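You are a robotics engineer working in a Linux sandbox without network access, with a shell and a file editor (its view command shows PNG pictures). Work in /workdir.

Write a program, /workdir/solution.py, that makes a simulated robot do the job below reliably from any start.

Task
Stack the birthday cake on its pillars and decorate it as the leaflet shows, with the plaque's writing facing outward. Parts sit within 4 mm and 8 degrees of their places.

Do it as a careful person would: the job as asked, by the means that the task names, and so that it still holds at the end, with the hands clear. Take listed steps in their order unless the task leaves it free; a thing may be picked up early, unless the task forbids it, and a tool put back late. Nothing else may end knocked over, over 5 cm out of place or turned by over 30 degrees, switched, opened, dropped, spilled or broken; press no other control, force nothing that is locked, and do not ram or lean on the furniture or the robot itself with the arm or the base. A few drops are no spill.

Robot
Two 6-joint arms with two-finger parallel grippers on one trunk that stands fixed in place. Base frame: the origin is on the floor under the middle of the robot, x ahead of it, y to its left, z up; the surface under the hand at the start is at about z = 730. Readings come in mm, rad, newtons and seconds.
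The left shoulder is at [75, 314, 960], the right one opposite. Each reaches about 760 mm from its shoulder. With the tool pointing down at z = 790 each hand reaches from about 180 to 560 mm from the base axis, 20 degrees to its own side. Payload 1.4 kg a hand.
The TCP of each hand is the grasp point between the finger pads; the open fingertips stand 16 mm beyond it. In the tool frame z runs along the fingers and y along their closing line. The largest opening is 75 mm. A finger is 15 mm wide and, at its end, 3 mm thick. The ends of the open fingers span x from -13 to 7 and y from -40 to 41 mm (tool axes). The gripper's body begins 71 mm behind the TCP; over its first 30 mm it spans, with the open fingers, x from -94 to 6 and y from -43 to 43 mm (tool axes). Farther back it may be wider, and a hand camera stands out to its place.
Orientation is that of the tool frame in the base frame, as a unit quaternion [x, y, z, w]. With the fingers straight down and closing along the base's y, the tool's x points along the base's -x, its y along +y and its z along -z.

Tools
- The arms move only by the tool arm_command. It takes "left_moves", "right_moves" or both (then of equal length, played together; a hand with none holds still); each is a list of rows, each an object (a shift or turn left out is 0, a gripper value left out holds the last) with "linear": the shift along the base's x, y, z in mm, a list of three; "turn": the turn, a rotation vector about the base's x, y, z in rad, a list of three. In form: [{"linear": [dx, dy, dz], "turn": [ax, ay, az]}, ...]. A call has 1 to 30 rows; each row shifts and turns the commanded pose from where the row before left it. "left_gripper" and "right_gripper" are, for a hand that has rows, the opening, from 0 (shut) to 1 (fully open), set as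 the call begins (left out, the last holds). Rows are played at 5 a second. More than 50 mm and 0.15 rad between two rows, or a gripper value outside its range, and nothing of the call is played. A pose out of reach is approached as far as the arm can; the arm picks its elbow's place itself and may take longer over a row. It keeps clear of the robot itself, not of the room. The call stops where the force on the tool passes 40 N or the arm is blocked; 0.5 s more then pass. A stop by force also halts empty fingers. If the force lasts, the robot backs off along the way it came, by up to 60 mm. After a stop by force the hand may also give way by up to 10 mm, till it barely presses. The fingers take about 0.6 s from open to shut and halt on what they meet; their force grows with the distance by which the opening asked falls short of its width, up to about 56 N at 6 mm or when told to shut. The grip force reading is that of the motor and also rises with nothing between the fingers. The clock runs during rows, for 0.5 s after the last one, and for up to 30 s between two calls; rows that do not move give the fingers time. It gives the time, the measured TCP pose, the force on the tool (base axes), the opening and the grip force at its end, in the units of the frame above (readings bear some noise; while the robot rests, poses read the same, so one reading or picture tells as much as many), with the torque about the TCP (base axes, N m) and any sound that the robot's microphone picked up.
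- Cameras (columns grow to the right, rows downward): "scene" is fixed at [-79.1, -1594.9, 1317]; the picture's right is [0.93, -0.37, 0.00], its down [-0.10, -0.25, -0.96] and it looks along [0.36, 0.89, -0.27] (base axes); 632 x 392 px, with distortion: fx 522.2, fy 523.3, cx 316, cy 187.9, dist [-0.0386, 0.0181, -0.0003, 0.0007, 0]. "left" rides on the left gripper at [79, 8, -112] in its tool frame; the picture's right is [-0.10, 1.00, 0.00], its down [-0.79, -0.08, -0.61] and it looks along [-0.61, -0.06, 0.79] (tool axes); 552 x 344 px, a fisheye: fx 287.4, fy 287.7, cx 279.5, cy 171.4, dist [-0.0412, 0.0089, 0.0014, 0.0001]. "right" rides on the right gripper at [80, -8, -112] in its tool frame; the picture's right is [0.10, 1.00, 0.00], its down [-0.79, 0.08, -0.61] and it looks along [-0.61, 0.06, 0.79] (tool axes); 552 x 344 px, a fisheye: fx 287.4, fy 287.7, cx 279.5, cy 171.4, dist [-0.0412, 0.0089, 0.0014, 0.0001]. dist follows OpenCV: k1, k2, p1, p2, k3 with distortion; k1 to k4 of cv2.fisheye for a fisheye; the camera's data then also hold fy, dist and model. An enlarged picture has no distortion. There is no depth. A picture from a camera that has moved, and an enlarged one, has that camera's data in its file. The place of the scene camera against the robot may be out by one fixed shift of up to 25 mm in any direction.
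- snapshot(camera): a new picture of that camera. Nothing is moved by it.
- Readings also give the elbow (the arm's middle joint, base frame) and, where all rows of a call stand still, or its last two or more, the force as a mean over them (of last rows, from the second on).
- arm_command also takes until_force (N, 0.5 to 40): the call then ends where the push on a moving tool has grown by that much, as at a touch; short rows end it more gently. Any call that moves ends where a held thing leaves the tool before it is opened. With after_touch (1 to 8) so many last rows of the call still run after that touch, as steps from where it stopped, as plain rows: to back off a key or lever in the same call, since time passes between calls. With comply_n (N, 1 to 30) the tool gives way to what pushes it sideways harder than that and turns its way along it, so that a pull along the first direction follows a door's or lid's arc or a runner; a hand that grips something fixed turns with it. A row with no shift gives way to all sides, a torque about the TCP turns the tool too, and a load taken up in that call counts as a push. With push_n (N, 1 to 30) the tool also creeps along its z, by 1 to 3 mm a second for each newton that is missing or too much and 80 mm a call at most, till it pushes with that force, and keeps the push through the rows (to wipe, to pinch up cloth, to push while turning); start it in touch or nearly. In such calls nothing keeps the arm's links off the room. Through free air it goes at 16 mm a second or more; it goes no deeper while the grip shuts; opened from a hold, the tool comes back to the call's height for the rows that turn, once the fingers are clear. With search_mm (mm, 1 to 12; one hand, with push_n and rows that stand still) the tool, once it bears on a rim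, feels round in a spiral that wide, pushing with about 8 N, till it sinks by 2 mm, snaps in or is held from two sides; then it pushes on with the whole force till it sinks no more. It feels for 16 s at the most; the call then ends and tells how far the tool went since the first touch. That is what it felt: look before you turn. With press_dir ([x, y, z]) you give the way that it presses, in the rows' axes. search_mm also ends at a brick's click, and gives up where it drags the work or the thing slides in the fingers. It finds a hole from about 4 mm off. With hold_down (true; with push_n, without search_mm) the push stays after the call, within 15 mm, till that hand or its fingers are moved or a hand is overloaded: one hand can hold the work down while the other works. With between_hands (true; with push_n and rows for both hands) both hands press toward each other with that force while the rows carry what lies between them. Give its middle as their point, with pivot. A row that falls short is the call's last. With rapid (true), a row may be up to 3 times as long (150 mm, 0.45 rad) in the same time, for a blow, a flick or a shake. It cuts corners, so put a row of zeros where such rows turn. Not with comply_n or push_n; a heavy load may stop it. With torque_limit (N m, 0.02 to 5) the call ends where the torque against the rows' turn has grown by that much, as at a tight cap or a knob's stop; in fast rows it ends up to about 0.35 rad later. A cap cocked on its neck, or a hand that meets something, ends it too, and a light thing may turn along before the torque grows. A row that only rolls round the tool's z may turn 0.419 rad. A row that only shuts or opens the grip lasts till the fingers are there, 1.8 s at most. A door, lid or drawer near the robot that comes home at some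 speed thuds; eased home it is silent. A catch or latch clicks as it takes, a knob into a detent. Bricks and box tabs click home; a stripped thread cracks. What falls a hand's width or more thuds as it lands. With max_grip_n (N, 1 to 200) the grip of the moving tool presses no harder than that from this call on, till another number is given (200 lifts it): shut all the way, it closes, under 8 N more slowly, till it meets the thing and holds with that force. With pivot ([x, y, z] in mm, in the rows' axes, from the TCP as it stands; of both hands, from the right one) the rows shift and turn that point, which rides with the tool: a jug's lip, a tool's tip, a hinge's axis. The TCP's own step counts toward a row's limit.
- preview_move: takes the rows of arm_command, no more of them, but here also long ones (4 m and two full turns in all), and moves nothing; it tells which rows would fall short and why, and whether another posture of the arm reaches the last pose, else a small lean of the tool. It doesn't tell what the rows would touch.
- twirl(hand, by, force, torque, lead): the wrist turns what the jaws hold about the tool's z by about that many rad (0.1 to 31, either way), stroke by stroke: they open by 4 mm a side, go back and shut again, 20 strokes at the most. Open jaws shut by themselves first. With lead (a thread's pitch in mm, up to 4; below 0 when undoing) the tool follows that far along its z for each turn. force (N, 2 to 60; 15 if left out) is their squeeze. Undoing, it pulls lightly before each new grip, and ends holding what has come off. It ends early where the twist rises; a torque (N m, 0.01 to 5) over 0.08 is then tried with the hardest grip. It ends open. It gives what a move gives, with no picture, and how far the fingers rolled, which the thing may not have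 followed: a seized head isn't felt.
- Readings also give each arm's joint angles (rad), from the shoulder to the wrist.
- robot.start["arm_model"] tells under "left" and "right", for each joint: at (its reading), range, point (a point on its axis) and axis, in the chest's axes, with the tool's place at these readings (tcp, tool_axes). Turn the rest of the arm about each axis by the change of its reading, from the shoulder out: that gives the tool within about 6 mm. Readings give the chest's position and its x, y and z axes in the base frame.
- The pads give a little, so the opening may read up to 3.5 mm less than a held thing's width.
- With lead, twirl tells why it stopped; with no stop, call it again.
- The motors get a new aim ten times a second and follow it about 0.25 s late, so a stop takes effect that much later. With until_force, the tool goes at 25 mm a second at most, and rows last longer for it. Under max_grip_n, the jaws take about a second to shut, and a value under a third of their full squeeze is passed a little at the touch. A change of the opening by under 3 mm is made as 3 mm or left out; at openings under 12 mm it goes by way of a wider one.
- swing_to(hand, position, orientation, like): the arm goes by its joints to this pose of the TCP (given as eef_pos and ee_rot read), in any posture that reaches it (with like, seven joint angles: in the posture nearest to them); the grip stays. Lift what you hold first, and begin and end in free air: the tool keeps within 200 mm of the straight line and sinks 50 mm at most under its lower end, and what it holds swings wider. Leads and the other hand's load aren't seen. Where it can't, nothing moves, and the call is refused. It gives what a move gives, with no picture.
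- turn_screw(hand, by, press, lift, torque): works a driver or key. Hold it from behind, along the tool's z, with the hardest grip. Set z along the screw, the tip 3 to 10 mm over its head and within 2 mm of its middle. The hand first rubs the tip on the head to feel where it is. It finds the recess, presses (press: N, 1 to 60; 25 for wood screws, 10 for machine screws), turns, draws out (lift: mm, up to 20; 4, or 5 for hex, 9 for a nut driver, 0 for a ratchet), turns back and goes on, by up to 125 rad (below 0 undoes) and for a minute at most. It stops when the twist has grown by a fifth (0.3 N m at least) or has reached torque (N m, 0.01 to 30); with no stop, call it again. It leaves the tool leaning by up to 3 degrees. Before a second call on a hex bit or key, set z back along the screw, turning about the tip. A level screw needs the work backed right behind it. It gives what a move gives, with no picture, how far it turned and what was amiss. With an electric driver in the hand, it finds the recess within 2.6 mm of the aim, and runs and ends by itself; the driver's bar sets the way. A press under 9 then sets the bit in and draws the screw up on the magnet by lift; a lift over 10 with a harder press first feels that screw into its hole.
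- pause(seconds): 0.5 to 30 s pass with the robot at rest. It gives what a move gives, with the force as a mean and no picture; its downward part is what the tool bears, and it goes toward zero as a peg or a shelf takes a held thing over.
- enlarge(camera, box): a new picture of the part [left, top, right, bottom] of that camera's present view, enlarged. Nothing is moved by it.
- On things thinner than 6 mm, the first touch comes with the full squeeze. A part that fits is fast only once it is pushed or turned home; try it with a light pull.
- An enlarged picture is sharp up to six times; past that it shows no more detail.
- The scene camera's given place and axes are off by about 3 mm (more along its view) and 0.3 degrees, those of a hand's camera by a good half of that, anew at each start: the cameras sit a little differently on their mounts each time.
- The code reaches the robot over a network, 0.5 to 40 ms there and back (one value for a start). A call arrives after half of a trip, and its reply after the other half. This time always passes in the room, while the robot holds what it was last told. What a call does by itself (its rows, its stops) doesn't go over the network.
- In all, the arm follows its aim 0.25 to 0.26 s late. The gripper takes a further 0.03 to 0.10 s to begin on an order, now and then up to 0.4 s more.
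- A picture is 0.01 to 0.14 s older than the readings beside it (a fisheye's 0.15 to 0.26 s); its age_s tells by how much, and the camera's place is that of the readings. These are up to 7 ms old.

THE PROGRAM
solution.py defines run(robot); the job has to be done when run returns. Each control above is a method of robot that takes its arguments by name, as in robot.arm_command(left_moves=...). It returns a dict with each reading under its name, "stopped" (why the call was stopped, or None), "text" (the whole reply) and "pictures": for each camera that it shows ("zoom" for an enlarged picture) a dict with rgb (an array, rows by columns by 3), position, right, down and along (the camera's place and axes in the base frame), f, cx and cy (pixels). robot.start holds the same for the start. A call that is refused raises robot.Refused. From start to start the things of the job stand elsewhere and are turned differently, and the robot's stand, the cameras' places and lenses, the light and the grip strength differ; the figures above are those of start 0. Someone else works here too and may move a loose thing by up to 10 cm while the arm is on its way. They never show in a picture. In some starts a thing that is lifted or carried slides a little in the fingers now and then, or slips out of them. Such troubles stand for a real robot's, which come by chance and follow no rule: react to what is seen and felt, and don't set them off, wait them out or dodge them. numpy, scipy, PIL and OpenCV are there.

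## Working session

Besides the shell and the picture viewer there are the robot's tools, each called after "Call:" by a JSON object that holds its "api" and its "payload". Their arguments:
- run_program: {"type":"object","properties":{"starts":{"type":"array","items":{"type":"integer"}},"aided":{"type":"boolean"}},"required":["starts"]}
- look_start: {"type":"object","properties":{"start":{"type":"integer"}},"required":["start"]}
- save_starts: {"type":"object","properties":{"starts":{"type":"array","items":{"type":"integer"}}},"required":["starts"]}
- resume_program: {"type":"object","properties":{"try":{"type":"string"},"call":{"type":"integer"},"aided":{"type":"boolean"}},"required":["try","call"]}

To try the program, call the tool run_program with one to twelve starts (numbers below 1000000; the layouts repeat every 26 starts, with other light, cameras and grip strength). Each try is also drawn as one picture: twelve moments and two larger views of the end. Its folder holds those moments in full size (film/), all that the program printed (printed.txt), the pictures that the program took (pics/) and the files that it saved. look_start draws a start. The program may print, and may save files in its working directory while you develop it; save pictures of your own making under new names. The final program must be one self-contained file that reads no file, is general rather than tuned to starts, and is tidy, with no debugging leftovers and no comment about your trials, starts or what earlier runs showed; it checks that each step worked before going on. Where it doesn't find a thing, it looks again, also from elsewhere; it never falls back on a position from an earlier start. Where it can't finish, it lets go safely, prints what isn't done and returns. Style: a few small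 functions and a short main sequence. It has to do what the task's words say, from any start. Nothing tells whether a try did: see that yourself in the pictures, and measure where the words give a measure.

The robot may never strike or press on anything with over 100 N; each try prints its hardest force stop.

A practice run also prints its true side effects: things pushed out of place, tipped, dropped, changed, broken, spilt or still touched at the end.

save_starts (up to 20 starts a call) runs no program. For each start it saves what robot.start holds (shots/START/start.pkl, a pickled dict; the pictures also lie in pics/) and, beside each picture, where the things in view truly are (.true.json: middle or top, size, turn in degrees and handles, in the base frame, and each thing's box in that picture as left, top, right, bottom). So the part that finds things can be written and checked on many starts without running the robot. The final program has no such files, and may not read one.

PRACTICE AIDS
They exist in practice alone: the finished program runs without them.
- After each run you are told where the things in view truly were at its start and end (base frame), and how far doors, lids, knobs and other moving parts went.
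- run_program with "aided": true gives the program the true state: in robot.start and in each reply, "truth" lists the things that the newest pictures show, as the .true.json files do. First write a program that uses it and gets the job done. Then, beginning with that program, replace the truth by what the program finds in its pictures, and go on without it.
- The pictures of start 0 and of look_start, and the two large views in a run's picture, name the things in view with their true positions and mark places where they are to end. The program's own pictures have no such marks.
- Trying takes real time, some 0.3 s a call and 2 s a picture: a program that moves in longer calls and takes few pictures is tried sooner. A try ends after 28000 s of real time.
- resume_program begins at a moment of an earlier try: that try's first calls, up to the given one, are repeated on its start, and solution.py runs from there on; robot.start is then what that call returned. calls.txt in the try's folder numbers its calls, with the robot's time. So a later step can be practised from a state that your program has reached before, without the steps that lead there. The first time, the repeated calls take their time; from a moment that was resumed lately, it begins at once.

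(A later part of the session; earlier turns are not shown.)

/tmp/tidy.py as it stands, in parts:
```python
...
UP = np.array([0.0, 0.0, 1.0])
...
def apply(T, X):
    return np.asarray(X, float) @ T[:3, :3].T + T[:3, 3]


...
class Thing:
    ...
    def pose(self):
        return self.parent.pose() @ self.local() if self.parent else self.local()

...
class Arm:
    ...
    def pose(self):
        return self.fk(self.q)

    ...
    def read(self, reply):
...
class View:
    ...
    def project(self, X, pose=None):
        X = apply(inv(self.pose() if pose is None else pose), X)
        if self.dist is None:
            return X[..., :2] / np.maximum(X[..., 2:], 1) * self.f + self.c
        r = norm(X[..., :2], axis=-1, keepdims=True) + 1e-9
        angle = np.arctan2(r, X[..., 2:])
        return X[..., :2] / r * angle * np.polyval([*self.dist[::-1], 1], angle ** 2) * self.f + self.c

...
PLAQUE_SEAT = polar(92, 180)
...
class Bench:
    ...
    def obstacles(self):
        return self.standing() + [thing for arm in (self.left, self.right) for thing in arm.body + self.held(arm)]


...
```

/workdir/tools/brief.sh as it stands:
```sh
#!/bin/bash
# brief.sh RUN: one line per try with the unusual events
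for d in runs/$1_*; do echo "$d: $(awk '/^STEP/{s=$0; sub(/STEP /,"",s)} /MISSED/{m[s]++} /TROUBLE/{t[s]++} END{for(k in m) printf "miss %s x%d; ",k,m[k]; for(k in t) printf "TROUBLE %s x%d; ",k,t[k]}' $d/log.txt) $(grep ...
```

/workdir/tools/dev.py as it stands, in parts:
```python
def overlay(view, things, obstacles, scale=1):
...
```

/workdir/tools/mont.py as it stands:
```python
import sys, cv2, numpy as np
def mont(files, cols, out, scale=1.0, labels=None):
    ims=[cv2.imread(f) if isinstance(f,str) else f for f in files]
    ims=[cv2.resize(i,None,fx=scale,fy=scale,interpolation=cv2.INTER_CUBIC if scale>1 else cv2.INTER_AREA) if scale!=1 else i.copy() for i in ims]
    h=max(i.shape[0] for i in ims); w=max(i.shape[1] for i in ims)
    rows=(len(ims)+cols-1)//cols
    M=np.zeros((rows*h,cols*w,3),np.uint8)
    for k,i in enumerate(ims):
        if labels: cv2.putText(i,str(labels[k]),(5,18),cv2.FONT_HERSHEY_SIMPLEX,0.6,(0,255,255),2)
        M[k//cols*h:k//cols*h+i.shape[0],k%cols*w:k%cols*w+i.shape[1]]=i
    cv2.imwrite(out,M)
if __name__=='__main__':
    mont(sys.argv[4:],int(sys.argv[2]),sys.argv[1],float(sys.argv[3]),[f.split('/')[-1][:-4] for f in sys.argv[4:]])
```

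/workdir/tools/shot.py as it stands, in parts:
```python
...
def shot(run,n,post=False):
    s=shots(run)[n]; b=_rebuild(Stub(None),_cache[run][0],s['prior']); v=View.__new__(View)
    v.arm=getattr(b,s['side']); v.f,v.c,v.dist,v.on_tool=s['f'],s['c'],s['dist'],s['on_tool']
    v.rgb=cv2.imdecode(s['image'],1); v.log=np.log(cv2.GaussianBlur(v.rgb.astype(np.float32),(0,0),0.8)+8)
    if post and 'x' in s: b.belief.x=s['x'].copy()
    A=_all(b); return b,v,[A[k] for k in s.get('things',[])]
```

```bash
cd /workdir; tools/brief.sh 049; echo; awk '/^STEP the plaque$/,/^STEP the small tier/' runs/049_start103/log.txt | cut -c1-260; echo ------; awk '/^STEP the plaque$/,/^STEP the crown/' runs/049_start100/log.txt | cut -c1-260
```

```text
runs/049_start100: miss pink rose 2 x1; TROUBLE the small tier x7; TROUBLE the plaque x7;   
runs/049_start103: TROUBLE the plaque facing outward x1; TROUBLE putting the stand back x1;  writing 0.3 stacked [90. 89.] [ 0.3 -1.2  0.2  0.1  0.1 -0.1]
runs/049_start105: TROUBLE pink rose 1 x7;  writing 4.9 stacked [89. 91.] [ 0.5 -0.9  0.1 -0.2  0.1  0. ]
runs/049_start108: TROUBLE yellow rose 1 x1;  writing 4.9 stacked [92. 83.] [-0.2 -0.4  0.1 -0.1  0.1 -0. ]
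runs/049_start90:  writing 4.9 stacked [88. 90.] [ 1.  -0.9  0.4 -0.1  0.2 -0. ]
runs/049_start95:  writing 4.5 stacked [80. 92.] [ 0.5 -0.9  0.1  0.   0.1  0.1]

STEP the plaque
  choose plaque [ 1.5 20.  18.   0.6]
[110][111] fit 0.68[112] fit 0.65  grasp err [-0.3 -0.2  1.6] width 50.4 cam [-0.6  0.1  2.4]
[113][113][113][113][113][113][113]  refit [86. 74. 71. 74. 42. 54.] [-1.6  0.  -0.2  0.  -1.6  0.3]
[114] fits 0.73 0.57   hover [-0.6  2.3] 5.8 -> [-0.6 -0.1] 6.2
   in [-1.6 -0.7 -3. ][-1.5 -0.5 -6.3] shaken [-1.4 -0.3 -6.7][115] fits 0.71 0.12 seen [-0.5 -2.3 -7.6] [1.  0.8]   down [-2.  -1.1  3.2]   pushed [-1.  -3.3 -1.8] [ 0.2  0.2 -4.9]
[116]  left 0.43 [-0.   0.  -1.1] [-0.1 -0.8  0.1]
MARK the_plaque 1012.5
STEP the plaque facing outward
  writing 0.3378164291381829
TROUBLE Hopeless('no writing shows on its outer face')
Not done: the plaque facing outward: no writing shows on its outer face
MARK the_plaque_facing_outward 1021.3
STEP the small tier
------
STEP the plaque
  choose plaque [ -0.6  20.  -10.9   5.1]
TROUBLE Trouble('the right arm cannot reach')
  choose plaque [ -0.6  20.  -10.9   5.1]
TROUBLE Trouble('the right arm cannot reach')
  choose plaque [ -0.6  20.  -10.9   5.1]
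TROUBLE Trouble('the right arm cannot reach')
  choose plaque [ -0.6  20.  -10.9   5.1]
TROUBLE Trouble('the right arm cannot reach')
  choose plaque [ -0.6  20.  -10.9   5.1]
TROUBLE Trouble('the right arm cannot reach')
  choose plaque [ -0.6  20.  -10.9   5.1]
TROUBLE Trouble('the right arm cannot reach')
  choose plaque [ -0.6  20.  -10.9   5.1]
TROUBLE Trouble('the right arm cannot reach')
Not done: the plaque: the right arm cannot reach
MARK the_plaque 1025.7
STEP the plaque facing outward
MARK the_plaque_facing_outward 1026.7
STEP the small tier
  choose pillar [11.7 25.  42.  42. ]
[116][117] fit 0.74[118] fit 0.83  grasp err [ 0.5 -0.2 -1.2] width 23.5 cam [ 0.   0.8 -0.3]
[119]   drag [-55. -35.   0.] [-53.5 -34.8  -0. ] [-6.6 -4.1  0.3] [300. -64.  -1.] [307.4 -60. ] -3
[120]  left 0.81 [-0.1  0.1  0.1] [ 0.2 -0.2 -0. ]
  lean (10, 0) -99
TROUBLE Unreachable('there is no way to slide the stand')
  lean (10, 0) -99
TROUBLE Unreachable('there is no way to slide the stand')
  lean (10, 0) -99
TROUBLE Unreachable('there is no way to slide the stand')
  lean (10, 0) -99
TROUBLE Unreachable('there is no way to slide the stand')
  lean (10, 0) -99
TROUBLE Unreachable('there is no way to slide the stand')
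  lean (10, 0) -99
TROUBLE Unreachable('there is no way to slide the stand')
  lean (10, 0) -99
TROUBLE Unreachable('there is no way to slide the stand')
Not done: the small tier: there is no way to slide the stand
MARK the_small_tier 1100.6
STEP the crown
```

```bash
cd /workdir && awk '/^STEP pillar 1$/,/^STEP pink rose 3/' runs/049_start105/log.txt | cut -c1-260; cat tools/log.py tools/dev.py
```

```text
STEP pillar 1
  choose pillar [ 11.2  30.  -28.6  25. ]
[5][6] fit 0.89[7] fit 0.94  grasp err [-0.1  0.2 -0.4] width 22.3 cam [ 0.5 -0.2  1.5]
[8][8][8][8][8][8][8]  refit [88. 74. 75. 72. 33. 33.] [-0.8  0.   0.9 -0.2 -0.5 -0. ]
[9] fits 0.6 0.98   hover [-4.1  1.5] 9.1 -> [-0.5 -0.2] 10.1
[10] fits 0.59 0.98   hover [ 0.3 -0.8] 9.0 -> [ 0.2 -0.3] 8.9
   in [ 0.1 -0.1 -1.1][ -6.   -3.7 -21.6][11] fits 0.61 0.97 seen [ -0.9  -0.1 -23.1] [-2.1 -1.7]   down [-3.1  1.3 -2.5]   pushed [-1.6 -0.8 -5.1] [-0.2 -0.1 -3.9]
[12]  left 0.92 [-0.1 -0.3 -0.6] [0.2 0.3 0. ]
MARK pillar_1 101.7
STEP drawing the cake nearer by pillar 1
  choose pillar [ 7.2 25.  28.6 28.6]
[13][14] fit 0.91[15] fit 0.85  grasp err [-0.   0.6 -0. ] width 21.8 cam [ 0.6 -0.3  1.4]
[16]   drag [-85.   5.   0.] [-65.9   4.3   0. ] [-7.5  0.2 -0.5] [534. -32. -14.] [536.5 -32.1] -13
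[17]   drag [-20.   0.   0.] [-13.3  -0.9  -0. ] [-8.2  0.1 -0.8] [524. -34. -15.] [525.4 -34.2] -16
[18]  left 0.51 [ 0.  -0.1 -0.3] [-1.  -0.1  0. ]
MARK drawing_the_cake_nearer_by_pillar_1 141.1
STEP pillar 2
  choose pillar [  7.2  25.  -19.9  34.6]
[19][20] fit 0.98[21] fit 0.97  grasp err [-1.3  0.3 -1.3] width 21.8 cam [ 0.5 -0.3  1.3]
[22][22][22][22][22][22][22]  refit [66. 68. 68. 59. 37. 31.] [-3.2  0.  -2.7 -0.7  1.5 -0.8]
[23] fits 0.47 0.99   hover [-1.4  4. ] 3.1 -> [-0.2  0. ] 0.6
[24] fits 0.48 0.99   hover [ 1.  -0.2] 0.1 -> [-0.4 -0.7] 4.4
[25] fits 0.48 0.99   hover [ 0.1 -0.7] 6.0 -> [-0.3 -0.2] 5.9
   in [-1.7 -0.3 -2.4][ -0.3  -0.3 -13.6][26] fits 0.53 0.96 seen [ -0.3   0.2 -14.7] [0. 0.]   down [-1.1  0.2 -3.6]   pushed [-1.2 -1.  -1.8] [-0.3 -0.2 -3.9]
[27]  left 0.91 [-0.1  0.  -0.7] [-0.1 -0.1  0. ]
MARK pillar_2 214.9
STEP drawing the cake nearer by pillar 2
  choose pillar [11.3 30.  39.9 39.9]
[28][29] fit 0.91[30] fit 0.92  grasp err [-0.8 -0.2 -0.4] width 21.8 cam [ 0.6 -0.3  1.3]
[31]   drag [-90.  -5.   0.] [-70.8  -1.8  -0. ] [-7.  -1.1 -0.4] [468. -35.  -4.] [471.1 -34.4] -4
[32]   drag [-20.  -5.   0.] [-20.1  -4.2  -0. ] [-7.3 -2.4  0.6] [454. -37.   0.] [455.1 -36.4] 0
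[33]  left 0.28 [-0.   0.1 -0.4] [-3.8 -0.9 -0. ]
[34][34][35]MARK drawing_the_cake_nearer_by_pillar_2 258.5
STEP pillar 3
  choose pillar [ 10.7  25.  -71.4  29.9]
[36][37] fit 0.92[38] fit 0.93  grasp err [-0.4 -0.2  0.8] width 22.3 cam [ 0.6 -0.3  1.3]
[39][39][39][39][39][39][39]  refit [76. 65. 32. 56. 48. 42.] [-1.6  0.1 -0.4 -0.1 -0.7 -0. ]
[40] fits 0.52 1.0   hover [-1.8 -1. ] 6.6 -> [ 0.1 -0.5] 8.1
[41] fits 0.51 1.0   hover [ 0.1 -0.8] 7.1 -> [-0.6 -0.6] 6.8
   in [-0.9 -1.1 -3. ][ -4.4  -2.8 -17.9][42] fits 0.63 0.98 seen [ -1.6  -0.5 -19.6] [-1.  -0.5]   down [-5.2 -2.9 -7.2]   pushed [-5.2 -2.9 -3.2] [ 0.2  0.1 -4.4]
[43]  left 0.9 [-0.2  0.1 -0.4] [-0.2 -0.5 -0.1]
MARK pillar_3 325.2
STEP drawing the cake nearer by pillar 3
  choose pillar [11.7 25.  38.9 38.9]
[44][45] fit 0.88[46] fit 0.86  grasp err [-0.3  1.2  1.1] width 22.9 cam [ 0.6 -0.3  1.3]
[47]   drag [-110.   15.    0.] [-64.7  11.3  -0. ] [-8.   0.4  0.4] [396. -31.   2.] [401.1 -30.8] 3
[48]   drag [-50.   5.   0.] [-52.2   7.9  -0. ] [-7.9  0.2 -0.2] [349. -25.   5.] [351.4 -24.7] 5
[49]  left 0.86 [-0.1 -0.1 -0.3] [ 0.1 -0.4 -0.1]
MARK drawing_the_cake_nearer_by_pillar_3 366.2
STEP pink rose 1
  choose pink rose [  7.   25.    0.1 -49.3]
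[50][51] fit 0.99[52] fit 0.93  grasp err [0.8 0.1 0.9] width 29.6 cam [ 0.5  0.9 -3.1]
[53][53][53][53][53][53][53]  refit [66. 69. 62. 90. 63. 77.] [ 0.4  0.   7.9  0.3 -9.  -0.2]
TROUBLE Trouble('the left arm cannot reach')
  choose pink rose [  -inf   16.  -124.5 -124.5]
TROUBLE Unreachable('there is no way to bring the pink rose to its place')
  choose pink rose [  -inf   16.  -124.5 -124.5]
TROUBLE Unreachable('there is no way to bring the pink rose to its place')
  choose pink rose [  -inf   16.  -124.5 -124.5]
TROUBLE Unreachable('there is no way to bring the pink rose to its place')
  choose pink rose [  -inf   16.  -124.5 -124.5]
TROUBLE Unreachable('there is no way to bring the pink rose to its place')
  choose pink rose [  -inf   16.  -124.5 -124.5]
TROUBLE Unreachable('there is no way to bring the pink rose to its place')
  choose pink rose [  -inf   16.  -124.5 -124.5]
TROUBLE Unreachable('there is no way to bring the pink rose to its place')
Not done: pink rose 1: there is no way to bring the pink rose to its place
  choose pink rose [ 9.  16.  -0.5 -0.5]
[54][54][54][54][54][54][54]  refit [109.  97.  97.  97.  60.  82.] [ 0.6 -0.1  0.3  0.1  0.9 -0. ]
[55] fits 0.97 1.0   hover [ 0.9 -0.8] 8.3 -> [-0.8  0.5] 7.7
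   in [-1.1 -0.4 -0.1][-1.4 -0.8 -9.9][56] fits 0.93 0 seen [ -0.8  -0.6 -10. ] [ 0.2 -0.2]   down [-1.5 -0.4 -1. ]   pushed [-1.1 -0.3 -1.1] [-0.1  0.  -4.4]
[57]  left 0.95 [-0.1 -0.2 -0.8] [ 1.6 -0.9 -0. ]
MARK pink_rose_1 463.8
STEP pink rose 2
  choose pink rose [  7.9  25.   -0.6 -36.2]
[58][59] fit 0.99[60] fit 0.92  grasp err [ 0.1 -0.3  0.1] width 29.8 cam [ 0.5  0.8 -3.3]
[61][61][61][61][61][61][61]  refit [91. 79. 79. 77. 51. 65.] [-0.7 -0.9 -0.4  1.7  0.1 -0.7]
[62] fits 0.77 0.96   hover [-0.3 -0.3] 7.7 -> [ 0.1 -0.2] 7.8
   in [-0.3  0.5 -1.6][ -0.4   0.7 -10.1][63] fits 0.93 0.93 seen [ -1.9  -1.1 -10.6] [2.2 0.5]   down [-2.7 -0.4 -3.1]   pushed [-1.4  1.  -1.1] [ 0.1  0.1 -4.7]
[64]  left 0.99 [-0.   0.1 -0.9] [-0.3  0.4  0. ]
MARK pink_rose_2 518.2
STEP pink rose 3


# ---- development logging
import pickle as _pickle
np.set_printoptions(precision=1, suppress=True, linewidth=200)
SHOTS, MARKS, CURRENT = [], {}, {}
def _all(b): return b.things + [t for a in (b.left, b.right) for t in a.body + [a.camera]] + [b.left, b.right]
def _state(b, dtype=float):
    A = _all(b); used = np.flatnonzero(np.diag(b.belief.P) > 0)
    return dict(x=b.belief.x.copy(), used=used, P=b.belief.P[np.ix_(used, used)].astype(dtype), found=[A.index(t) for t in b.found],
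                homes={A.index(t):(A.index(h[0]) if h[0] else None,h[1]) for t,h in b.homes.items()}, things=[(A.index(t.parent) if t.parent else None, t.base) for t in A[:-2]],
                arms=[{k: v for k, v in vars(a).items() if k not in ('robot', 'belief', 'camera', 'body')} for a in A[-2:]])
def _start(robot):
    start = {k: v for k, v in robot.start.items() if k != 'truth'}
    start['pictures'] = {c: dict(p, rgb=p['rgb'].shape) for c, p in start['pictures'].items()}
    return start
def _rebuild(robot, start, s):
    robot.start = dict(start, pictures={c: dict(p, rgb=np.zeros(p['rgb'], np.uint8)) for c, p in start['pictures'].items()})
    keep = Arm.synchronise; Arm.synchronise = lambda self: None
    b = Bench(robot); Arm.synchronise = keep; A = _all(b)
    b.belief.x, b.found = s['x'].copy(), {A[k] for k in s['found']}
    b.belief.P[:] = 0; b.belief.P[np.ix_(s['used'], s['used'])] = s['P']
    for t, (p, base) in zip(A, s['things']): t.parent, t.base = (None if p is None else A[p]), base
    for k,(p,seat) in s.get('homes',{}).items(): b.homes[A[k]]=(None if p is None else A[p]),seat
    for a, d in zip(A[-2:], s['arms']): vars(a).update(d)
    return b
_init = Bench.__init__
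def _bench_init(self, robot): _init(self, robot); CURRENT['bench'] = self
Bench.__init__ = _bench_init
_take = View.take
def _view_take(self, picture, q=None):
    _take(self, picture, q); b = CURRENT['bench']
    if q is None:
        self.n = len(SHOTS)
        SHOTS.append(dict(side=self.arm.side, f=self.f, c=self.c, dist=self.dist, on_tool=self.on_tool, prior=_state(b, np.float32),
                          image=cv2.imencode('.png', picture['rgb'])[1]))
View.take = _view_take
_track = track
def track(view, things, obstacles, prior, *a, **k):
    fits = _track(view, things, obstacles, prior, *a, **k)
    im = overlay(view, things, obstacles); n = view.n; A = _all(CURRENT['bench'])
    SHOTS[n].update(things=[A.index(t) for t in things], fits={A.index(t): v for t, v in fits.items()}, x=view.arm.belief.x.copy())
    cv2.putText(im, f"{n} " + " ".join(f"{t.name[:2]}{v:.1f}" for t, v in list(fits.items())[:8]), (4, im.shape[0] - 6), cv2.FONT_HERSHEY_SIMPLEX, 0.5, (0, 255, 255), 1)
    cv2.imwrite(f"ov_{n:03d}.jpg", im); print(f'[{n}]', end='')
    return fits
def dump():
    _pickle.dump((_start(CURRENT['bench'].left.robot), SHOTS), open('shots.pkl', 'wb'))
def truth(robot, name, camera='scene'):
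    return [(t['centre'], t['yaw'], t['tilt']) for t in robot.snapshot(camera=camera).get('truth', []) if name in t['name']]
def mark(b, name):
    """checkpoint for resumed tries"""
    robot = b.left.robot; r = robot.pause(seconds=0.5)
    MARKS[name] = dict(_state(b), clock=r['clock'], start=_start(robot))
    _pickle.dump(MARKS, open('marks.pkl', 'wb')); print('MARK', name, r['clock'])
def restore(robot):
    import base64, zlib
    s = _pickle.loads(zlib.decompress(base64.b64decode(STATE)))
    return _rebuild(robot, s['start'], s)
def overlay(view, things, obstacles, scale=1):
    im = np.clip(np.exp(view.log) - 8, 0, 255)
    im = np.ascontiguousarray(np.clip(im[..., ::-1] * min(2.0, 215 / np.percentile(im, 99)), 0, 255).astype(np.uint8))
    if scale != 1: im = cv2.resize(im, None, fx=scale, fy=scale, interpolation=cv2.INTER_CUBIC)
    px = lambda uv: np.int32(np.round(((uv + 0.5) * scale - 0.5) * 16))
    for t, s, p, n in outlines(view, things, obstacles):
        for uv in view.project(apply(t.pose(), p)): cv2.circle(im, tuple(px(uv)), 10, (0, 255, 0), -1, cv2.LINE_AA, 4)
    return im
```

```bash
cd /workdir && cat tools/shot.py; ls runs/049_start103 | head -20; python3 tools/mont.py /tmp/m1.png 3 0.8 runs/049_start103/ov_110.jpg runs/049_start103/ov_112.jpg runs/049_start103/ov_113.jpg runs/049_start103/ov_114.jpg runs/049_start103/ov_115.jpg runs/049_start103/ov_116.jpg; ls runs/049_start103/pics | sed -n 108,125p
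```

```text
# offline access to the logged pictures: b,view,things=shot('037_start29',5)
exec(open('tools/offb.py').read())
_keep=(track,View.take); exec(open('tools/log.py').read()); track,View.take=_keep
np.set_printoptions(precision=2,suppress=True,linewidth=200)
_cache={}
def shots(run):
    if run not in _cache: _cache[run]=pickle.load(open(f'runs/{run}/shots.pkl','rb'))
    return _cache[run][1]
def shot(run,n,post=False):
    s=shots(run)[n]; b=_rebuild(Stub(None),_cache[run][0],s['prior']); v=View.__new__(View)
    v.arm=getattr(b,s['side']); v.f,v.c,v.dist,v.on_tool=s['f'],s['c'],s['dist'],s['on_tool']
    v.rgb=cv2.imdecode(s['image'],1); v.log=np.log(cv2.GaussianBlur(v.rgb.astype(np.float32),(0,0),0.8)+8)
    if post and 'x' in s: b.belief.x=s['x'].copy()
    A=_all(b); return b,v,[A[k] for k in s.get('things',[])]
calls.txt
film
film.png
log.txt
marks.pkl
ov_000.jpg
ov_001.jpg
ov_002.jpg
ov_003.jpg
ov_004.jpg
ov_005.jpg
ov_006.jpg
ov_007.jpg
ov_008.jpg
ov_009.jpg
ov_010.jpg
ov_011.jpg
ov_012.jpg
ov_013.jpg
ov_014.jpg
227_zoom.png
233_zoom.json
233_zoom.png
235_zoom.json
235_zoom.png
238_zoom.json
238_zoom.png
249_zoom.json
249_zoom.png
251_zoom.json
251_zoom.png
255_zoom.json
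255_zoom.png
260_zoom.json
260_zoom.png
266_zoom.json
266_zoom.png
271_zoom.json
```

View /tmp/m1.png

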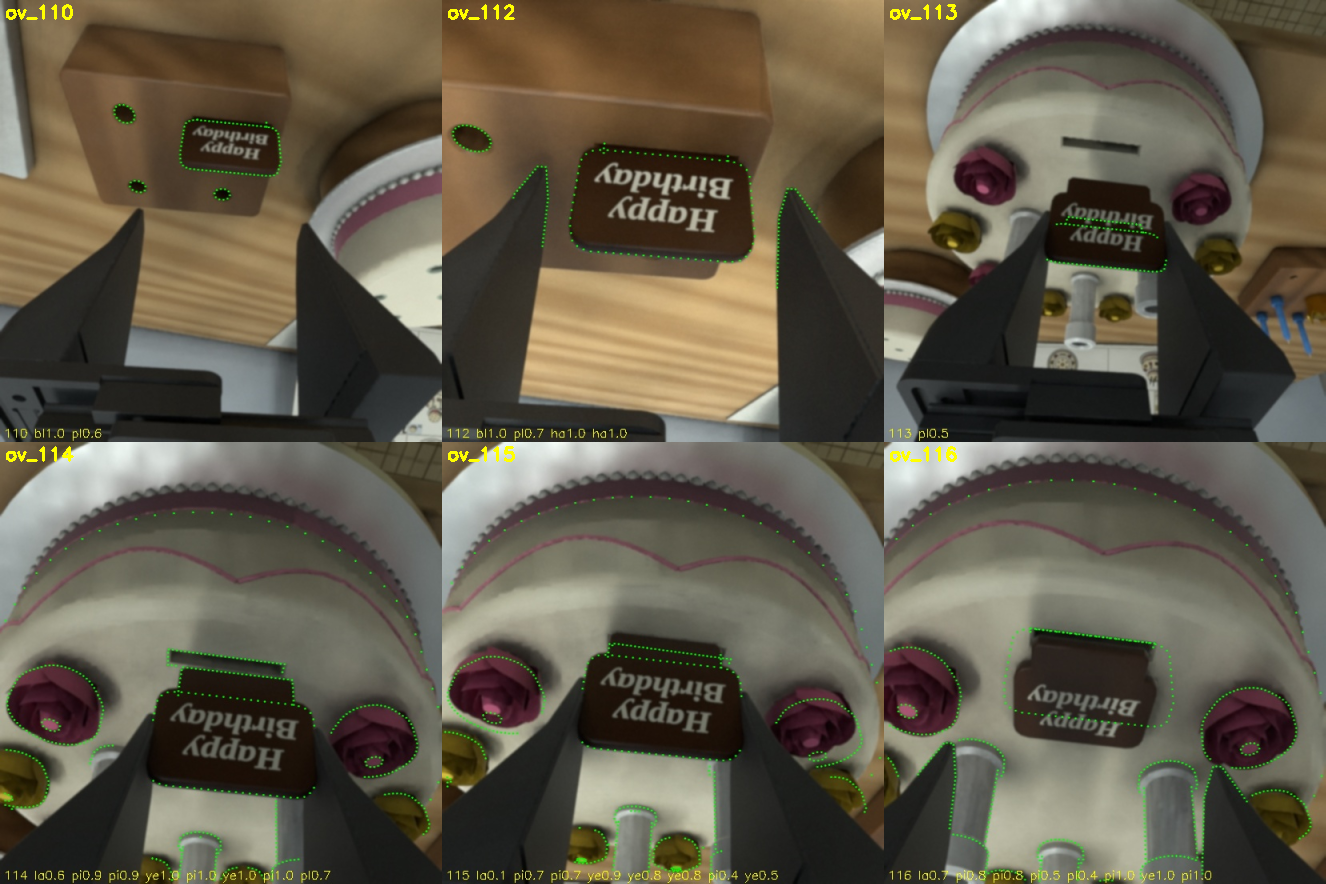

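```bash
cd /workdir && for d in runs/04[3-9]_*; do echo "== $d"; awk '/^STEP the plaque$/,/^MARK the_plaque /' $d/log.txt 2>/dev/null | grep -v "^STEP\|^MARK" | cut -c1-230; done | head -230
```

```text
== runs/043_start55
== runs/043_start57
== runs/043_start60
== runs/043_start63
== runs/043_start65
== runs/043_start70
== runs/043_start72
== runs/043_start76
== runs/044_start57
== runs/044_start70
== runs/044_start76
== runs/044_start8
== runs/045_start78
  choose plaque [10.3 15.  10.3 -0.5]
[110][111] fit 0.72[112] fit 0.69  grasp err [-1.4  0.1 -0.3] width 50.5 cam [-3.1  0.9  1.9]
[113][113][113][113][113][113][113]  refit [80. 69. 69. 34. 51. 59.] [-0.6  0.1 -0.3 -0.2 -0.6  0.9]
[114] fits 0.72 0.49   hover [0.  1.4] 9.2 -> [0.1 0.2] 9.5
   in [-0.4 -0.3 -1.4][-1.2  0.7 -7.2][115] fits 0.73 0.68 seen [-0.2  0.2 -1.8] [ 0.  -0.6]
  MISSED -1.8 [ 0.6 -0.  -1.3]
[116] fits 0.72 0.58   hover [1.  2.7] 3.8 -> [0.1 0.2] 4.2
[117] fits 0.73 0.66   hover [-0.1  0.3] 3.5 -> [-0.1  0.3] 3.5
   in [-0.3  0.1 -1.1][  1.1   0.5 -10.5][118] fits 0.85 0.67 seen [ -3.3   1.2 -10.5] [ 5.5 -0.5]   down [-3.1  1.3  0. ]   pushed [-2.2  1.3 -0.9] [ 0.4 -0.2 -4.6]
[119]  left 0.76 [0.  0.2 0.7] [ 0.2  1.  -0.2]
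== runs/045_start79
  choose plaque [10.6 15.  -2.6  3.8]
[131][132] fit 0.77[133] fit 0.72  grasp err [ 0.7 -0.2 -0.3] width 50.5 cam [-0.8 -0.5  1.4]
[134]TROUBLE Moved('the large tier is not where it was')
[135][135]  choose plaque [10.9 13.2  4.4  4.4]
[136][136][136][136][136][136][136]  refit [84. 72. 72. 42. 47. 63.] [ 0.3 -0.  -0.1  0.   0.6 -0.2]
[137] fits 0.77 0.55   hover [-0.3 -0.5] 7.8 -> [ 0.1 -0.3] 8.3
   in [-0.7 -0.9 -2.9][-1.  -0.4 -7.3][138] fits 0.75 0.33 seen [-0.6 -0.4 -2.5] [0.5 0.2]
  MISSED -2.5 [ 0.9  0.  -1.8]
[139] fits 0.77 0.7   hover [-0.1  1.7] 5.2 -> [0.2 0.5] 5.6
   in [-0.2  0.7 -1.3][  1.   -0.6 -10.6][140] fits 0.82 0.67 seen [ -2.4  -0.6 -11.8] [5.  0.6]   down [-3.1  0.9  0.1]   pushed [-2.1 -1.2 -4.9] [-0.1 -0.4 -2.1]
[141]  left 0.68 [ 0.1 -0.1  0.4] [-0.3  1.3 -0.1]
== runs/045_start80
  choose plaque [  8.3  15.  -13.2   2.8]
[102][103] fit 0.69[104] fit 0.67  grasp err [-0.6  0.8  1.1] width 50.4 cam [-0.5  2.5 -1.3]
[105][105][105][105][105][105][105]  refit [81. 71. 69. 76. 64. 57.] [-1.1  0.  -0.1 -0.  -1.7  0.2]
[106] fits 0.72 0.72   hover [-0.   2.2] 6.7 -> [0.1 0.4] 6.9
   in [-0.2  0.2 -1.1][ 0.5 -0.1 -9.1][107] fits 0.64 0.68 seen [-0.7  0.3 -8.6] [ 2.  -0.6]   down [-0.7  0.6  0.7]   pushed [-0.7 -0.8 -5.2] [-0.3 -0.5 -1.7]
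[108]  left 0.84 [ 0.  -0.1  0.3] [ 0.6  1.7 -0.1]
== runs/045_start81
  choose plaque [ 9.1 15.  18.8 -1. ]
[112][113] fit 0.72[114] fit 0.72  grasp err [-0.5 -0.4 -0.2] width 50.3 cam [-0.2  0.4 -3.4]
[115][115][115][115][115][115][115]  refit [84. 70. 69. 73. 63. 66.] [-1.4  0.2 -0.4 -0.3 -1.3  0.3]
[116] fits 0.79 0.49   hover [0.7 0.9] 10.1 -> [0.6 0.2] 8.4
   in [ 1.  -0.2 -0.8][  0.2   0.4 -11.3][117] fits 0.81 0.66 seen [ -2.4  -0.1 -11.7] [ 4.9 -0.1]   down [-1.2  0.6 -0.1]   pushed [-1.9 -0.4 -3.3] [-0.1 -0.4 -2.9]
[118]  left 0.86 [ 0.  -0.3 -0. ] [0.9 1.5 0.2]
== runs/046_start79
  choose plaque [10.3 15.  -1.9  2.9]
[114][115] fit 0.74[116] fit 0.75  grasp err [-0.6  0.2 -0.7] width 50.5 cam [-0.9 -0.4  1.7]
[117][117][117][117][117][117][117]  refit [85. 76. 72. 37. 49. 60.] [-2.1  0.5 -0.9 -1.  -1.6  0.7]
[118] fits 0.75 0.51   hover [ 1.6 -0.6] 8.2 -> [ 0.6 -0.2] 8.7
   in [-0.1 -0.9 -2.5][  1.   -0.6 -11.8][119] fits 0.85 0.73 seen [ -1.7  -0.5 -12.4] [ 5.1 -0.3]   down [-1.4 -0.3 -0.6]   pushed [-2.1 -0.2 -2.8] [ 0.1 -0.2 -3.7]
[120]  left 0.96 [ 0.  -0.1 -0.3] [ 0.   1.6 -0.3]
== runs/046_start82
  choose plaque [ 8.4 15.  -9.1 -1.4]
[117][118] fit 0.61[119] fit 0.59  grasp err [ 0.3 -0.2 -0.3] width 50.4 cam [ 0.9  0.3 -0.8]
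[120][120][120][120][120][120][120]  refit [81. 69. 69. 70. 44. 54.] [-1.4  0.2  0.2 -0.3 -2.3  0.6]
[121] fits 0.74 0.67   hover [-0.5 -0.7] 7.4 -> [ 0.1 -0.5] 7.4
   in [-1.2 -0.4 -1.2][ 0.7 -0.  -9.2][122] fits 0.53 0.31 seen [-3.   0.6 -8.6] [ 4.6 -1.1]   down [-2.7  1.5  0.2]   pushed [-1.4 -0.6 -3.2] [-0.2 -0.5 -2.5]
[123]  left 0.76 [ 0.1 -0.3  0.7] [-0.1  0.9 -0.1]
== runs/046_start84
  choose plaque [10.2 15.   9.9 -2.2]
[126][127] fit 0.58[128] fit 0.69  grasp err [-0.  -0.2  1.2] width 50.5 cam [-1.5  0.6 -0.2]
[129][129][129][129][129][129][129]  refit [85. 72. 73. 72. 45. 55.] [-2.5  0.2 -0.7 -0.2 -2.2  0.4]
[130] fits 0.73 0.49   hover [-1.8  1.4] 8.8 -> [-1.1  0.5] 9.3
   in [-0.5 -0.8 -2.2][  0.8  -0.4 -11. ][131] fits 0.78 0.62 seen [ -2.1  -0.3 -12.1] [ 5.3 -0.5]   down [-2.7  1.   0.4]   pushed [-3.1  1.9 -2.8] [ 0.3 -0.5 -3.7]
[132]  left 0.76 [0.1 0.1 0.4] [ 0.3  1.  -0.4]
== runs/046_start85
  choose plaque [ 10.   15.   -0.3 -10.7]
[122][123] fit 0.7[124] fit 0.71  grasp err [ 0.5  0.3 -0.3] width 50.5 cam [ 1.3  1.5 -0.1]
[125][125][125][125][125][125][125]  refit [84. 71. 71. 72. 48. 57.] [-2.4  0.2 -0.8 -0.3 -2.   0.2]
[126] fits 0.74 0.45   hover [-0.6  1.9] 10.5 -> [0.4 0. ] 7.6
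[127] fits 0.73 0.52   hover [0.4 0.7] 6.5 -> [0.3 0.6] 6.1
   in [-0.6  0.9 -1.7][  1.2  -0.4 -11.8][128] fits 0.81 0.6 seen [ -2.5  -0.8 -11.8] [5.4 0.2]   down [-2.4  0.5 -1.1]   pushed [-2.2 -0.7 -2.9] [ 0.1 -0.2 -3.4]
[129]  left 0.73 [-0.  -0.3  0.1] [0.8 1.1 0.2]
== runs/046_start87
  choose plaque [  8.3  15.  -14.9   2.5]
[122][123] fit 0.65[124] fit 0.73  grasp err [0.3 0.4 0.8] width 50.4 cam [ 2.2  0.7 -4.1]
[125][125][125][125][125][125][125]  refit [84. 72. 73. 72. 42. 65.] [-1.6 -0.3 -0.2  0.5 -2.  -0.1]
[126] fits 0.74 0.74   hover [-0.9 -1.2] 7.8 -> [-0.4 -0.2] 8.2
   in [-0.  -0.5 -0.8][  1.    0.2 -11.1][127] fits 0.78 0.67 seen [ -2.8  -0.1 -11.4] [ 5.9 -0.2]   down [-2.7  1.2  0.2]   pushed [-3.   1.7 -1.3] [ 0.4 -0.5 -3.9]
[128]  left 0.86 [ 0.  -0.1 -0. ] [ 0.3  1.4 -0.3]
== runs/046_start88
  choose plaque [  9.9  15.   34.  -13.4]
[110][111] fit 0.73[112] fit 0.68  grasp err [ 0.2 -0.3  0.4] width 50.6 cam [ 0.7  0.2 -0.4]
[113][113][113][113][113][113][113]  refit [85. 73. 72. 73. 48. 56.] [-1.1  0.2 -0.  -0.2 -1.7  0.1]
[114] fits 0.74 0.43   hover [-0.6  0.4] 9.4 -> [-0.5  0.4] 8.9
   in [-1.3  0.5 -0.4][  1.6  -0.8 -10.6][115] fits 0.81 0.61 seen [ -3.1  -0.5 -11.3] [ 5.8 -0. ]   down [-3.1  1.2 -1.3]   pushed [-2.1 -0.1 -2.7] [ 0.1 -0.4 -3.2]
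[116]  left 0.72 [ 0.  -0.1  0.5] [0.6 1.  0. ]
== runs/047_start88
== runs/048_start101
  choose plaque [10.  15.  13.4 -6.4]
[106][107] fit 0.73[108] fit 0.69  grasp err [-0.   0.1  0.1] width 50.6 cam [-0.6 -0.4 -0.3]
[109][109][109][109][109][109][109]  refit [83. 70. 70. 37. 49. 59.] [-1.2  0.6 -0.3 -0.9 -1.3  0.1]
[110] fits 0.74 0.62   hover [-1.9  0.5] 8.2 -> [-0.2 -0.1] 8.9
   in [-0.6 -0.2 -0.8][ 0.3 -1.1 -8. ][111] fits 0.63 0.66 seen [-0.2  0.4 -8.6] [ 1.6 -1.4]   down [-1.1  1.  -0. ]   pushed [-0.3  0.9 -0.9] [ 0.  -0.3 -4.2]
[112]  left 0.77 [ 0.  -0.1  0.4] [ 1.   1.1 -0.5]
== runs/048_start92
  choose plaque [  9.4  15.  -12.    2.3]
[111][112] fit 0.72[113] fit 0.73  grasp err [-0.2  0.3 -0.4] width 50.4 cam [-0.2 -1.   0.6]
[114][114][114][114][114][114][114]  refit [81. 70. 72. 72. 39. 61.] [-0.3  0.4  0.9 -0.6 -2.1  0.3]
[115] fits 0.17 0.46TROUBLE Trouble('the plaque or its hole is not where it should be')
  choose plaque [10.9 12.7  2.5  2.5]
[116][116][116][116][116][116][116]  refit [53. 70. 70. 70. 66. 61.] [ 0.2 -0.2  3.8  0.4  0.4  0.1]
[117] fits 0.74 0.46   hover [0.4 0.6] 9.0 -> [0.1 0.1] 9.4
   in [ 0.  -0.8 -1.8][  0.2  -0.1 -11.2][118] fits 0.77 0.66 seen [ -2.6  -0.5 -11.6] [5.4 0.3]   down [-1.6 -0.5 -0.6]   pushed [-1.8 -0.8 -1.4] [ 0.1 -0.2 -3.9]
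[119]  left 0.92 [-0.  -0.3 -0.3] [1.  1.9 0.3]
== runs/048_start93
  choose plaque [10.3 15.  18.1  2.7]
[114][115] fit 0.7[116] fit 0.75  grasp err [0.2 0.6 1.1] width 50.4 cam [ 1.   1.9 -0.2]
[117][117][117][117][117][117][117]  refit [88. 76. 77. 76. 46. 62.] [-2.1  0.5 -0.5 -0.8 -2.1  0.3]
[118] fits 0.81 0.44   hover [1. 3.] 8.4 -> [0.3 0.4] 8.9
[119] fits 0.81 0.46   hover [0.1 0.7] 8.9 -> [0.4 0.4] 8.9
   in [ 0.2  0.2 -1.2][  1.6  -0.2 -11.5][120] fits 0.77 0.69 seen [ -2.7  -0.4 -11.3] [6.  0.1]   down [-2.3 -0.3  0.1]   pushed [-1.7 -0.9 -0.4] [ 0.2  0.1 -5.2]
[121]  left 0.85 [-0.1 -0.  -0.2] [1.1 1.5 0.1]
== runs/048_start94
  choose plaque [ 9.3 15.  32.2  3.8]
[106][107] fit 0.74[108] fit 0.68  grasp err [-0.2  0.  -0.9] width 50.5 cam [-1.5  1.8 -1.7]
[109][109][109][109][109][109][109]  refit [84. 72. 72. 33. 43. 64.] [-1.1  0.1 -0.3 -0.3 -1.   0.3]
[110] fits 0.72 0.46   hover [0.3 1.1] 8.2 -> [0.4 0.3] 8.2
   in [ 0.  -0.1 -1.3][ 1.5  0.7 -6.9][111] fits 0.6 0.68 seen [ 1.7  1.4 -6.8] [-0.9 -0.7]   down [ 1.8 -0.1  0.2]   pushed [ 0.3 -0.2 -0.1] [-0.2  0.1 -4.8]
[112]  left 0.99 [ 0.  -0.  -0.5] [ 0.2  1.6 -0.2]
== runs/048_start97
  choose plaque [10.3 15.   4.1  2.3]
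[108][109] fit 0.73[110] fit 0.72  grasp err [ 0.5 -0.2  0.3] width 50.3 cam [-1.9  1.4  2.8]
[111][111][111][111][111][111][111]  refit [46. 73. 62. 74. 63. 55.] [ 0.4  0.5  4.4 -0.9 -1.9  0.7]
[112] fits 0.78 0.44   hover [0.3 2.9] 7.6 -> [-0.2 -0.1] 8.2
[113] fits 0.77 0.63   hover [-0.5  0.4] 7.6 -> [-0.6  0.2] 7.9
   in [-0.6 -0.6 -1.9][ -0.1   0.2 -11.3][114] fits 0.84 0.64 seen [ -2.   -0.4 -12.5] [5.7 0.3]   down [-1.7  0.1  0.1]   pushed [-0.8 -1.1 -2. ] [-0.2 -0.2 -3.2]
[115]  left 0.99 [-0.  -0.3 -0.3] [ 0.5  1.6 -0. ]
== runs/048_start99
  choose plaque [10.4 15.   1.6  2. ]
[105][106] fit 0.72[107] fit 0.69  grasp err [0.9 0.2 1.1] width 50.4 cam [0.2 1.1 1. ]
[108][108][108][108][108][108][108]  refit [84. 73. 72. 73. 62. 58.] [-1.1  0.2 -0.4 -0.4 -0.9  0.1]
[109] fits 0.73 0.66   hover [-0.2 -0.2] 5.4 -> [-0.2 -0. ] 6.0
   in [-1.1 -0.8 -3.5][-0.4 -1.  -5.5] shaken [-0.8 -0.8 -5.6][110] fits 0.66 0.28TROUBLE Trouble('the plaque or its hole is not where it should be')
  choose plaque [10.8 14.5  2.4  2.4]
[111][111][111][111][111][111][111]  refit [84. 73. 71. 36. 44. 61.] [-0.1 -0.1 -0.   0.1 -0.3  0. ]
[112] fits 0.72 0.68   hover [-1.2  0.5] 6.2 -> [0.2 0.2] 6.6
   in [-0.3 -0.5 -1.7][ 1.4  0.2 -9.8][113] fits 0.6 0.77 seen [  0.5  -0.1 -10.3] [ 2.3 -0.1]   down [0.1 0.4 0.2]   pushed [-0.2  0.6 -1.4] [-0.2 -0.4 -3.3]
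[114]  left 0.81 [0.  0.1 0.1] [ 0.3  1.3 -0.5]
== runs/049_start100
  choose plaque [ -0.6  20.  -10.9   5.1]
TROUBLE Trouble('the right arm cannot reach')
  choose plaque [ -0.6  20.  -10.9   5.1]
TROUBLE Trouble('the right arm cannot reach')
  choose plaque [ -0.6  20.  -10.9   5.1]
TROUBLE Trouble('the right arm cannot reach')
  choose plaque [ -0.6  20.  -10.9   5.1]
TROUBLE Trouble('the right arm cannot reach')
  choose plaque [ -0.6  20.  -10.9   5.1]
TROUBLE Trouble('the right arm cannot reach')
  choose plaque [ -0.6  20.  -10.9   5.1]
TROUBLE Trouble('the right arm cannot reach')
  choose plaque [ -0.6  20.  -10.9   5.1]
TROUBLE Trouble('the right arm cannot reach')
Not done: the plaque: the right arm cannot reach
== runs/049_start103
  choose plaque [ 1.5 20.  18.   0.6]
[110][111] fit 0.68[112] fit 0.65  grasp err [-0.3 -0.2  1.6] width 50.4 cam [-0.6  0.1  2.4]
[113][113][113][113][113][113][113]  refit [86. 74. 71. 74. 42. 54.] [-1.6  0.  -0.2  0.  -1.6  0.3]
[114] fits 0.73 0.57   hover [-0.6  2.3] 5.8 -> [-0.6 -0.1] 6.2
   in [-1.6 -0.7 -3. ][-1.5 -0.5 -6.3] shaken [-1.4 -0.3 -6.7][115] fits 0.71 0.12 seen [-0.5 -2.3 -7.6] [1.  0.8]   down [-2.  -1.1  3.2]   pushed [-1.  -3.3 -1.8] [ 0.2  0.2 -4.9]
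[116]  left 0.43 [-0.   0.  -1.1] [-0.1 -0.8  0.1]
== runs/049_start105
  choose plaque [10.4 15.  -2.5  4.1]
[109][110] fit 0.73[111] fit 0.73  grasp err [ 0.2 -0.3 -0.3] width 50.4 cam [ 0.6 -0.3  1.2]
[112][112][112][112][112][112][112]  refit [82. 70. 71. 71. 43. 56.] [-2.   0.3 -0.7 -0.5 -1.7  0.8]
[113] fits 0.74 0.45   hover [-0.7  2.5] 8.0 -> [0.3 0.4] 8.7
   in [-0.1 -0.4 -2.3][  0.9  -0.5 -10.1][114] fits 0.61 0.62 seen [ -0.1  -0.1 -10.9] [ 2.1 -0.2]   down [-0.6  0.7 -0.3]   pushed [-1.5  1.6 -2.7] [ 0.2 -0.4 -3.7]
[115]  left 0.74 [0.1 0.2 0.9] [ 0.2  0.8 -0.4]
== runs/049_start108
  choose plaque [ 7.3 15.  -9.5 -3.7]
[107][108] fit 0.47[109] fit 0.51  grasp err [0.2 0.6 0.9] width 50.3 cam [-3.4 -0.1  2.5]
[110][110][110][110][110][110][110]  refit [67. 68. 69. 68. 45. 59.] [-0.8  0.1  5.6 -0.1 -1.2  0.4]
[111] fits 0.73 0.4   hover [0.3 0.5] 9.6 -> [0.6 0. ] 9.2
   in [ 0.2 -0.6 -1.8][ -0.4   0.  -10.3][112] fits 0.78 0.52 seen [ -3.1  -0.  -10. ] [ 4.3 -0.5]   down [-2.5  0.2 -0.1]   pushed [-1.2 -2.1 -4.1] [-0.2 -0.2 -2.5]
[113]  left 0.73 [ 0.1 -0.5  0.8] [0.4 1.3 0.2]
== runs/049_start90
  choose plaque [ 10.4  15.  -27.    2.1]
[112][113] fit 0.7[114] fit 0.72  grasp err [-0.2  0.1  0.8] width 50.6 cam [-0.2  0.2  1.4]
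[115][115][115][115][115][115][115]  refit [84. 71. 72. 72. 43. 55.] [-1.4  0.2 -0.4 -0.4 -1.5 -0. ]
[116] fits 0.73 0.57   hover [0.  1.6] 6.9 -> [0.1 0.4] 7.1
   in [-0.5  0.3 -1.3][  1.6  -0.8 -10.1][117] fits 0.8 0.66 seen [ -3.6  -0.2 -10.7] [7.4 0.2]   down [-4.   0.8 -0.3]   pushed [-3.5 -0.8 -0.8] [ 0.6 -0.1 -4.8]
[118]  left 0.95 [ 0.  -0.2 -0. ] [ 0.1  1.5 -0.1]
== runs/049_start95
  choose plaque [10.4 15.  17.1  1.2]
[105][106] fit 0.73[107] fit 0.69  grasp err [-0.5  0.1 -0.3] width 50.7 cam [ 1.6 -2.   0.3]
[108][108][108][108][108][108][108]  refit [84. 72. 73. 73. 47. 58.] [-0.6  0.3  0.  -0.5 -0.9 -0.2]
[109] fits 0.72 0.64   hover [-1.5 -0.1] 5.6 -> [-0.8 -0. ] 5.8
   in [-0.9 -1.2 -2.5][-0.4 -0.5 -6.2] shaken [ 1.4  0.1 -6.4][110] fits 0.66 0.62 seen [ 1.9 -0.7 -5.6] [0.  0.4]   down [ 0.5  0.6 -2.3]   pushed [ 1.3 -1.  -2. ] [-0.4 -0.1 -3.6]
[111]  left 0.96 [-0.  -0.1 -0.7] [0.6 1.6 0.1]
```

```bash
cd /workdir && cat > /tmp/v1.py <<'E'
exec(open('tools/shot.py').read())
import sys
run=sys.argv[1]; ims=[]
for n in map(int,sys.argv[2:]):
    b,v,th=shot(run,n,True)
    im=overlay(v,th,b.obstacles(),2)
    raw=cv2.resize(np.clip(v.rgb[...,::-1]*1.6,0,255).astype(np.uint8),None,fx=2,fy=2,interpolation=cv2.INTER_CUBIC)
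    c=v.project(apply(b.cake.pose(),PLAQUE_SEAT+UP*10))*2
    x,y=int(c[0]),int(c[1]); x=min(max(x,300),im.shape[1]-300); y=min(max(y,220),im.shape[0]-220)
    ims.append(np.vstack([im[y-220:y+220,x-300:x+300],raw[y-220:y+220,x-300:x+300]]))
cv2.imwrite('/tmp/m1.png',np.hstack(ims))
E
OMP_NUM_THREADS=1 python3 /tmp/v1.py 049_start103 114 115 116
```

```text
(no output)
```

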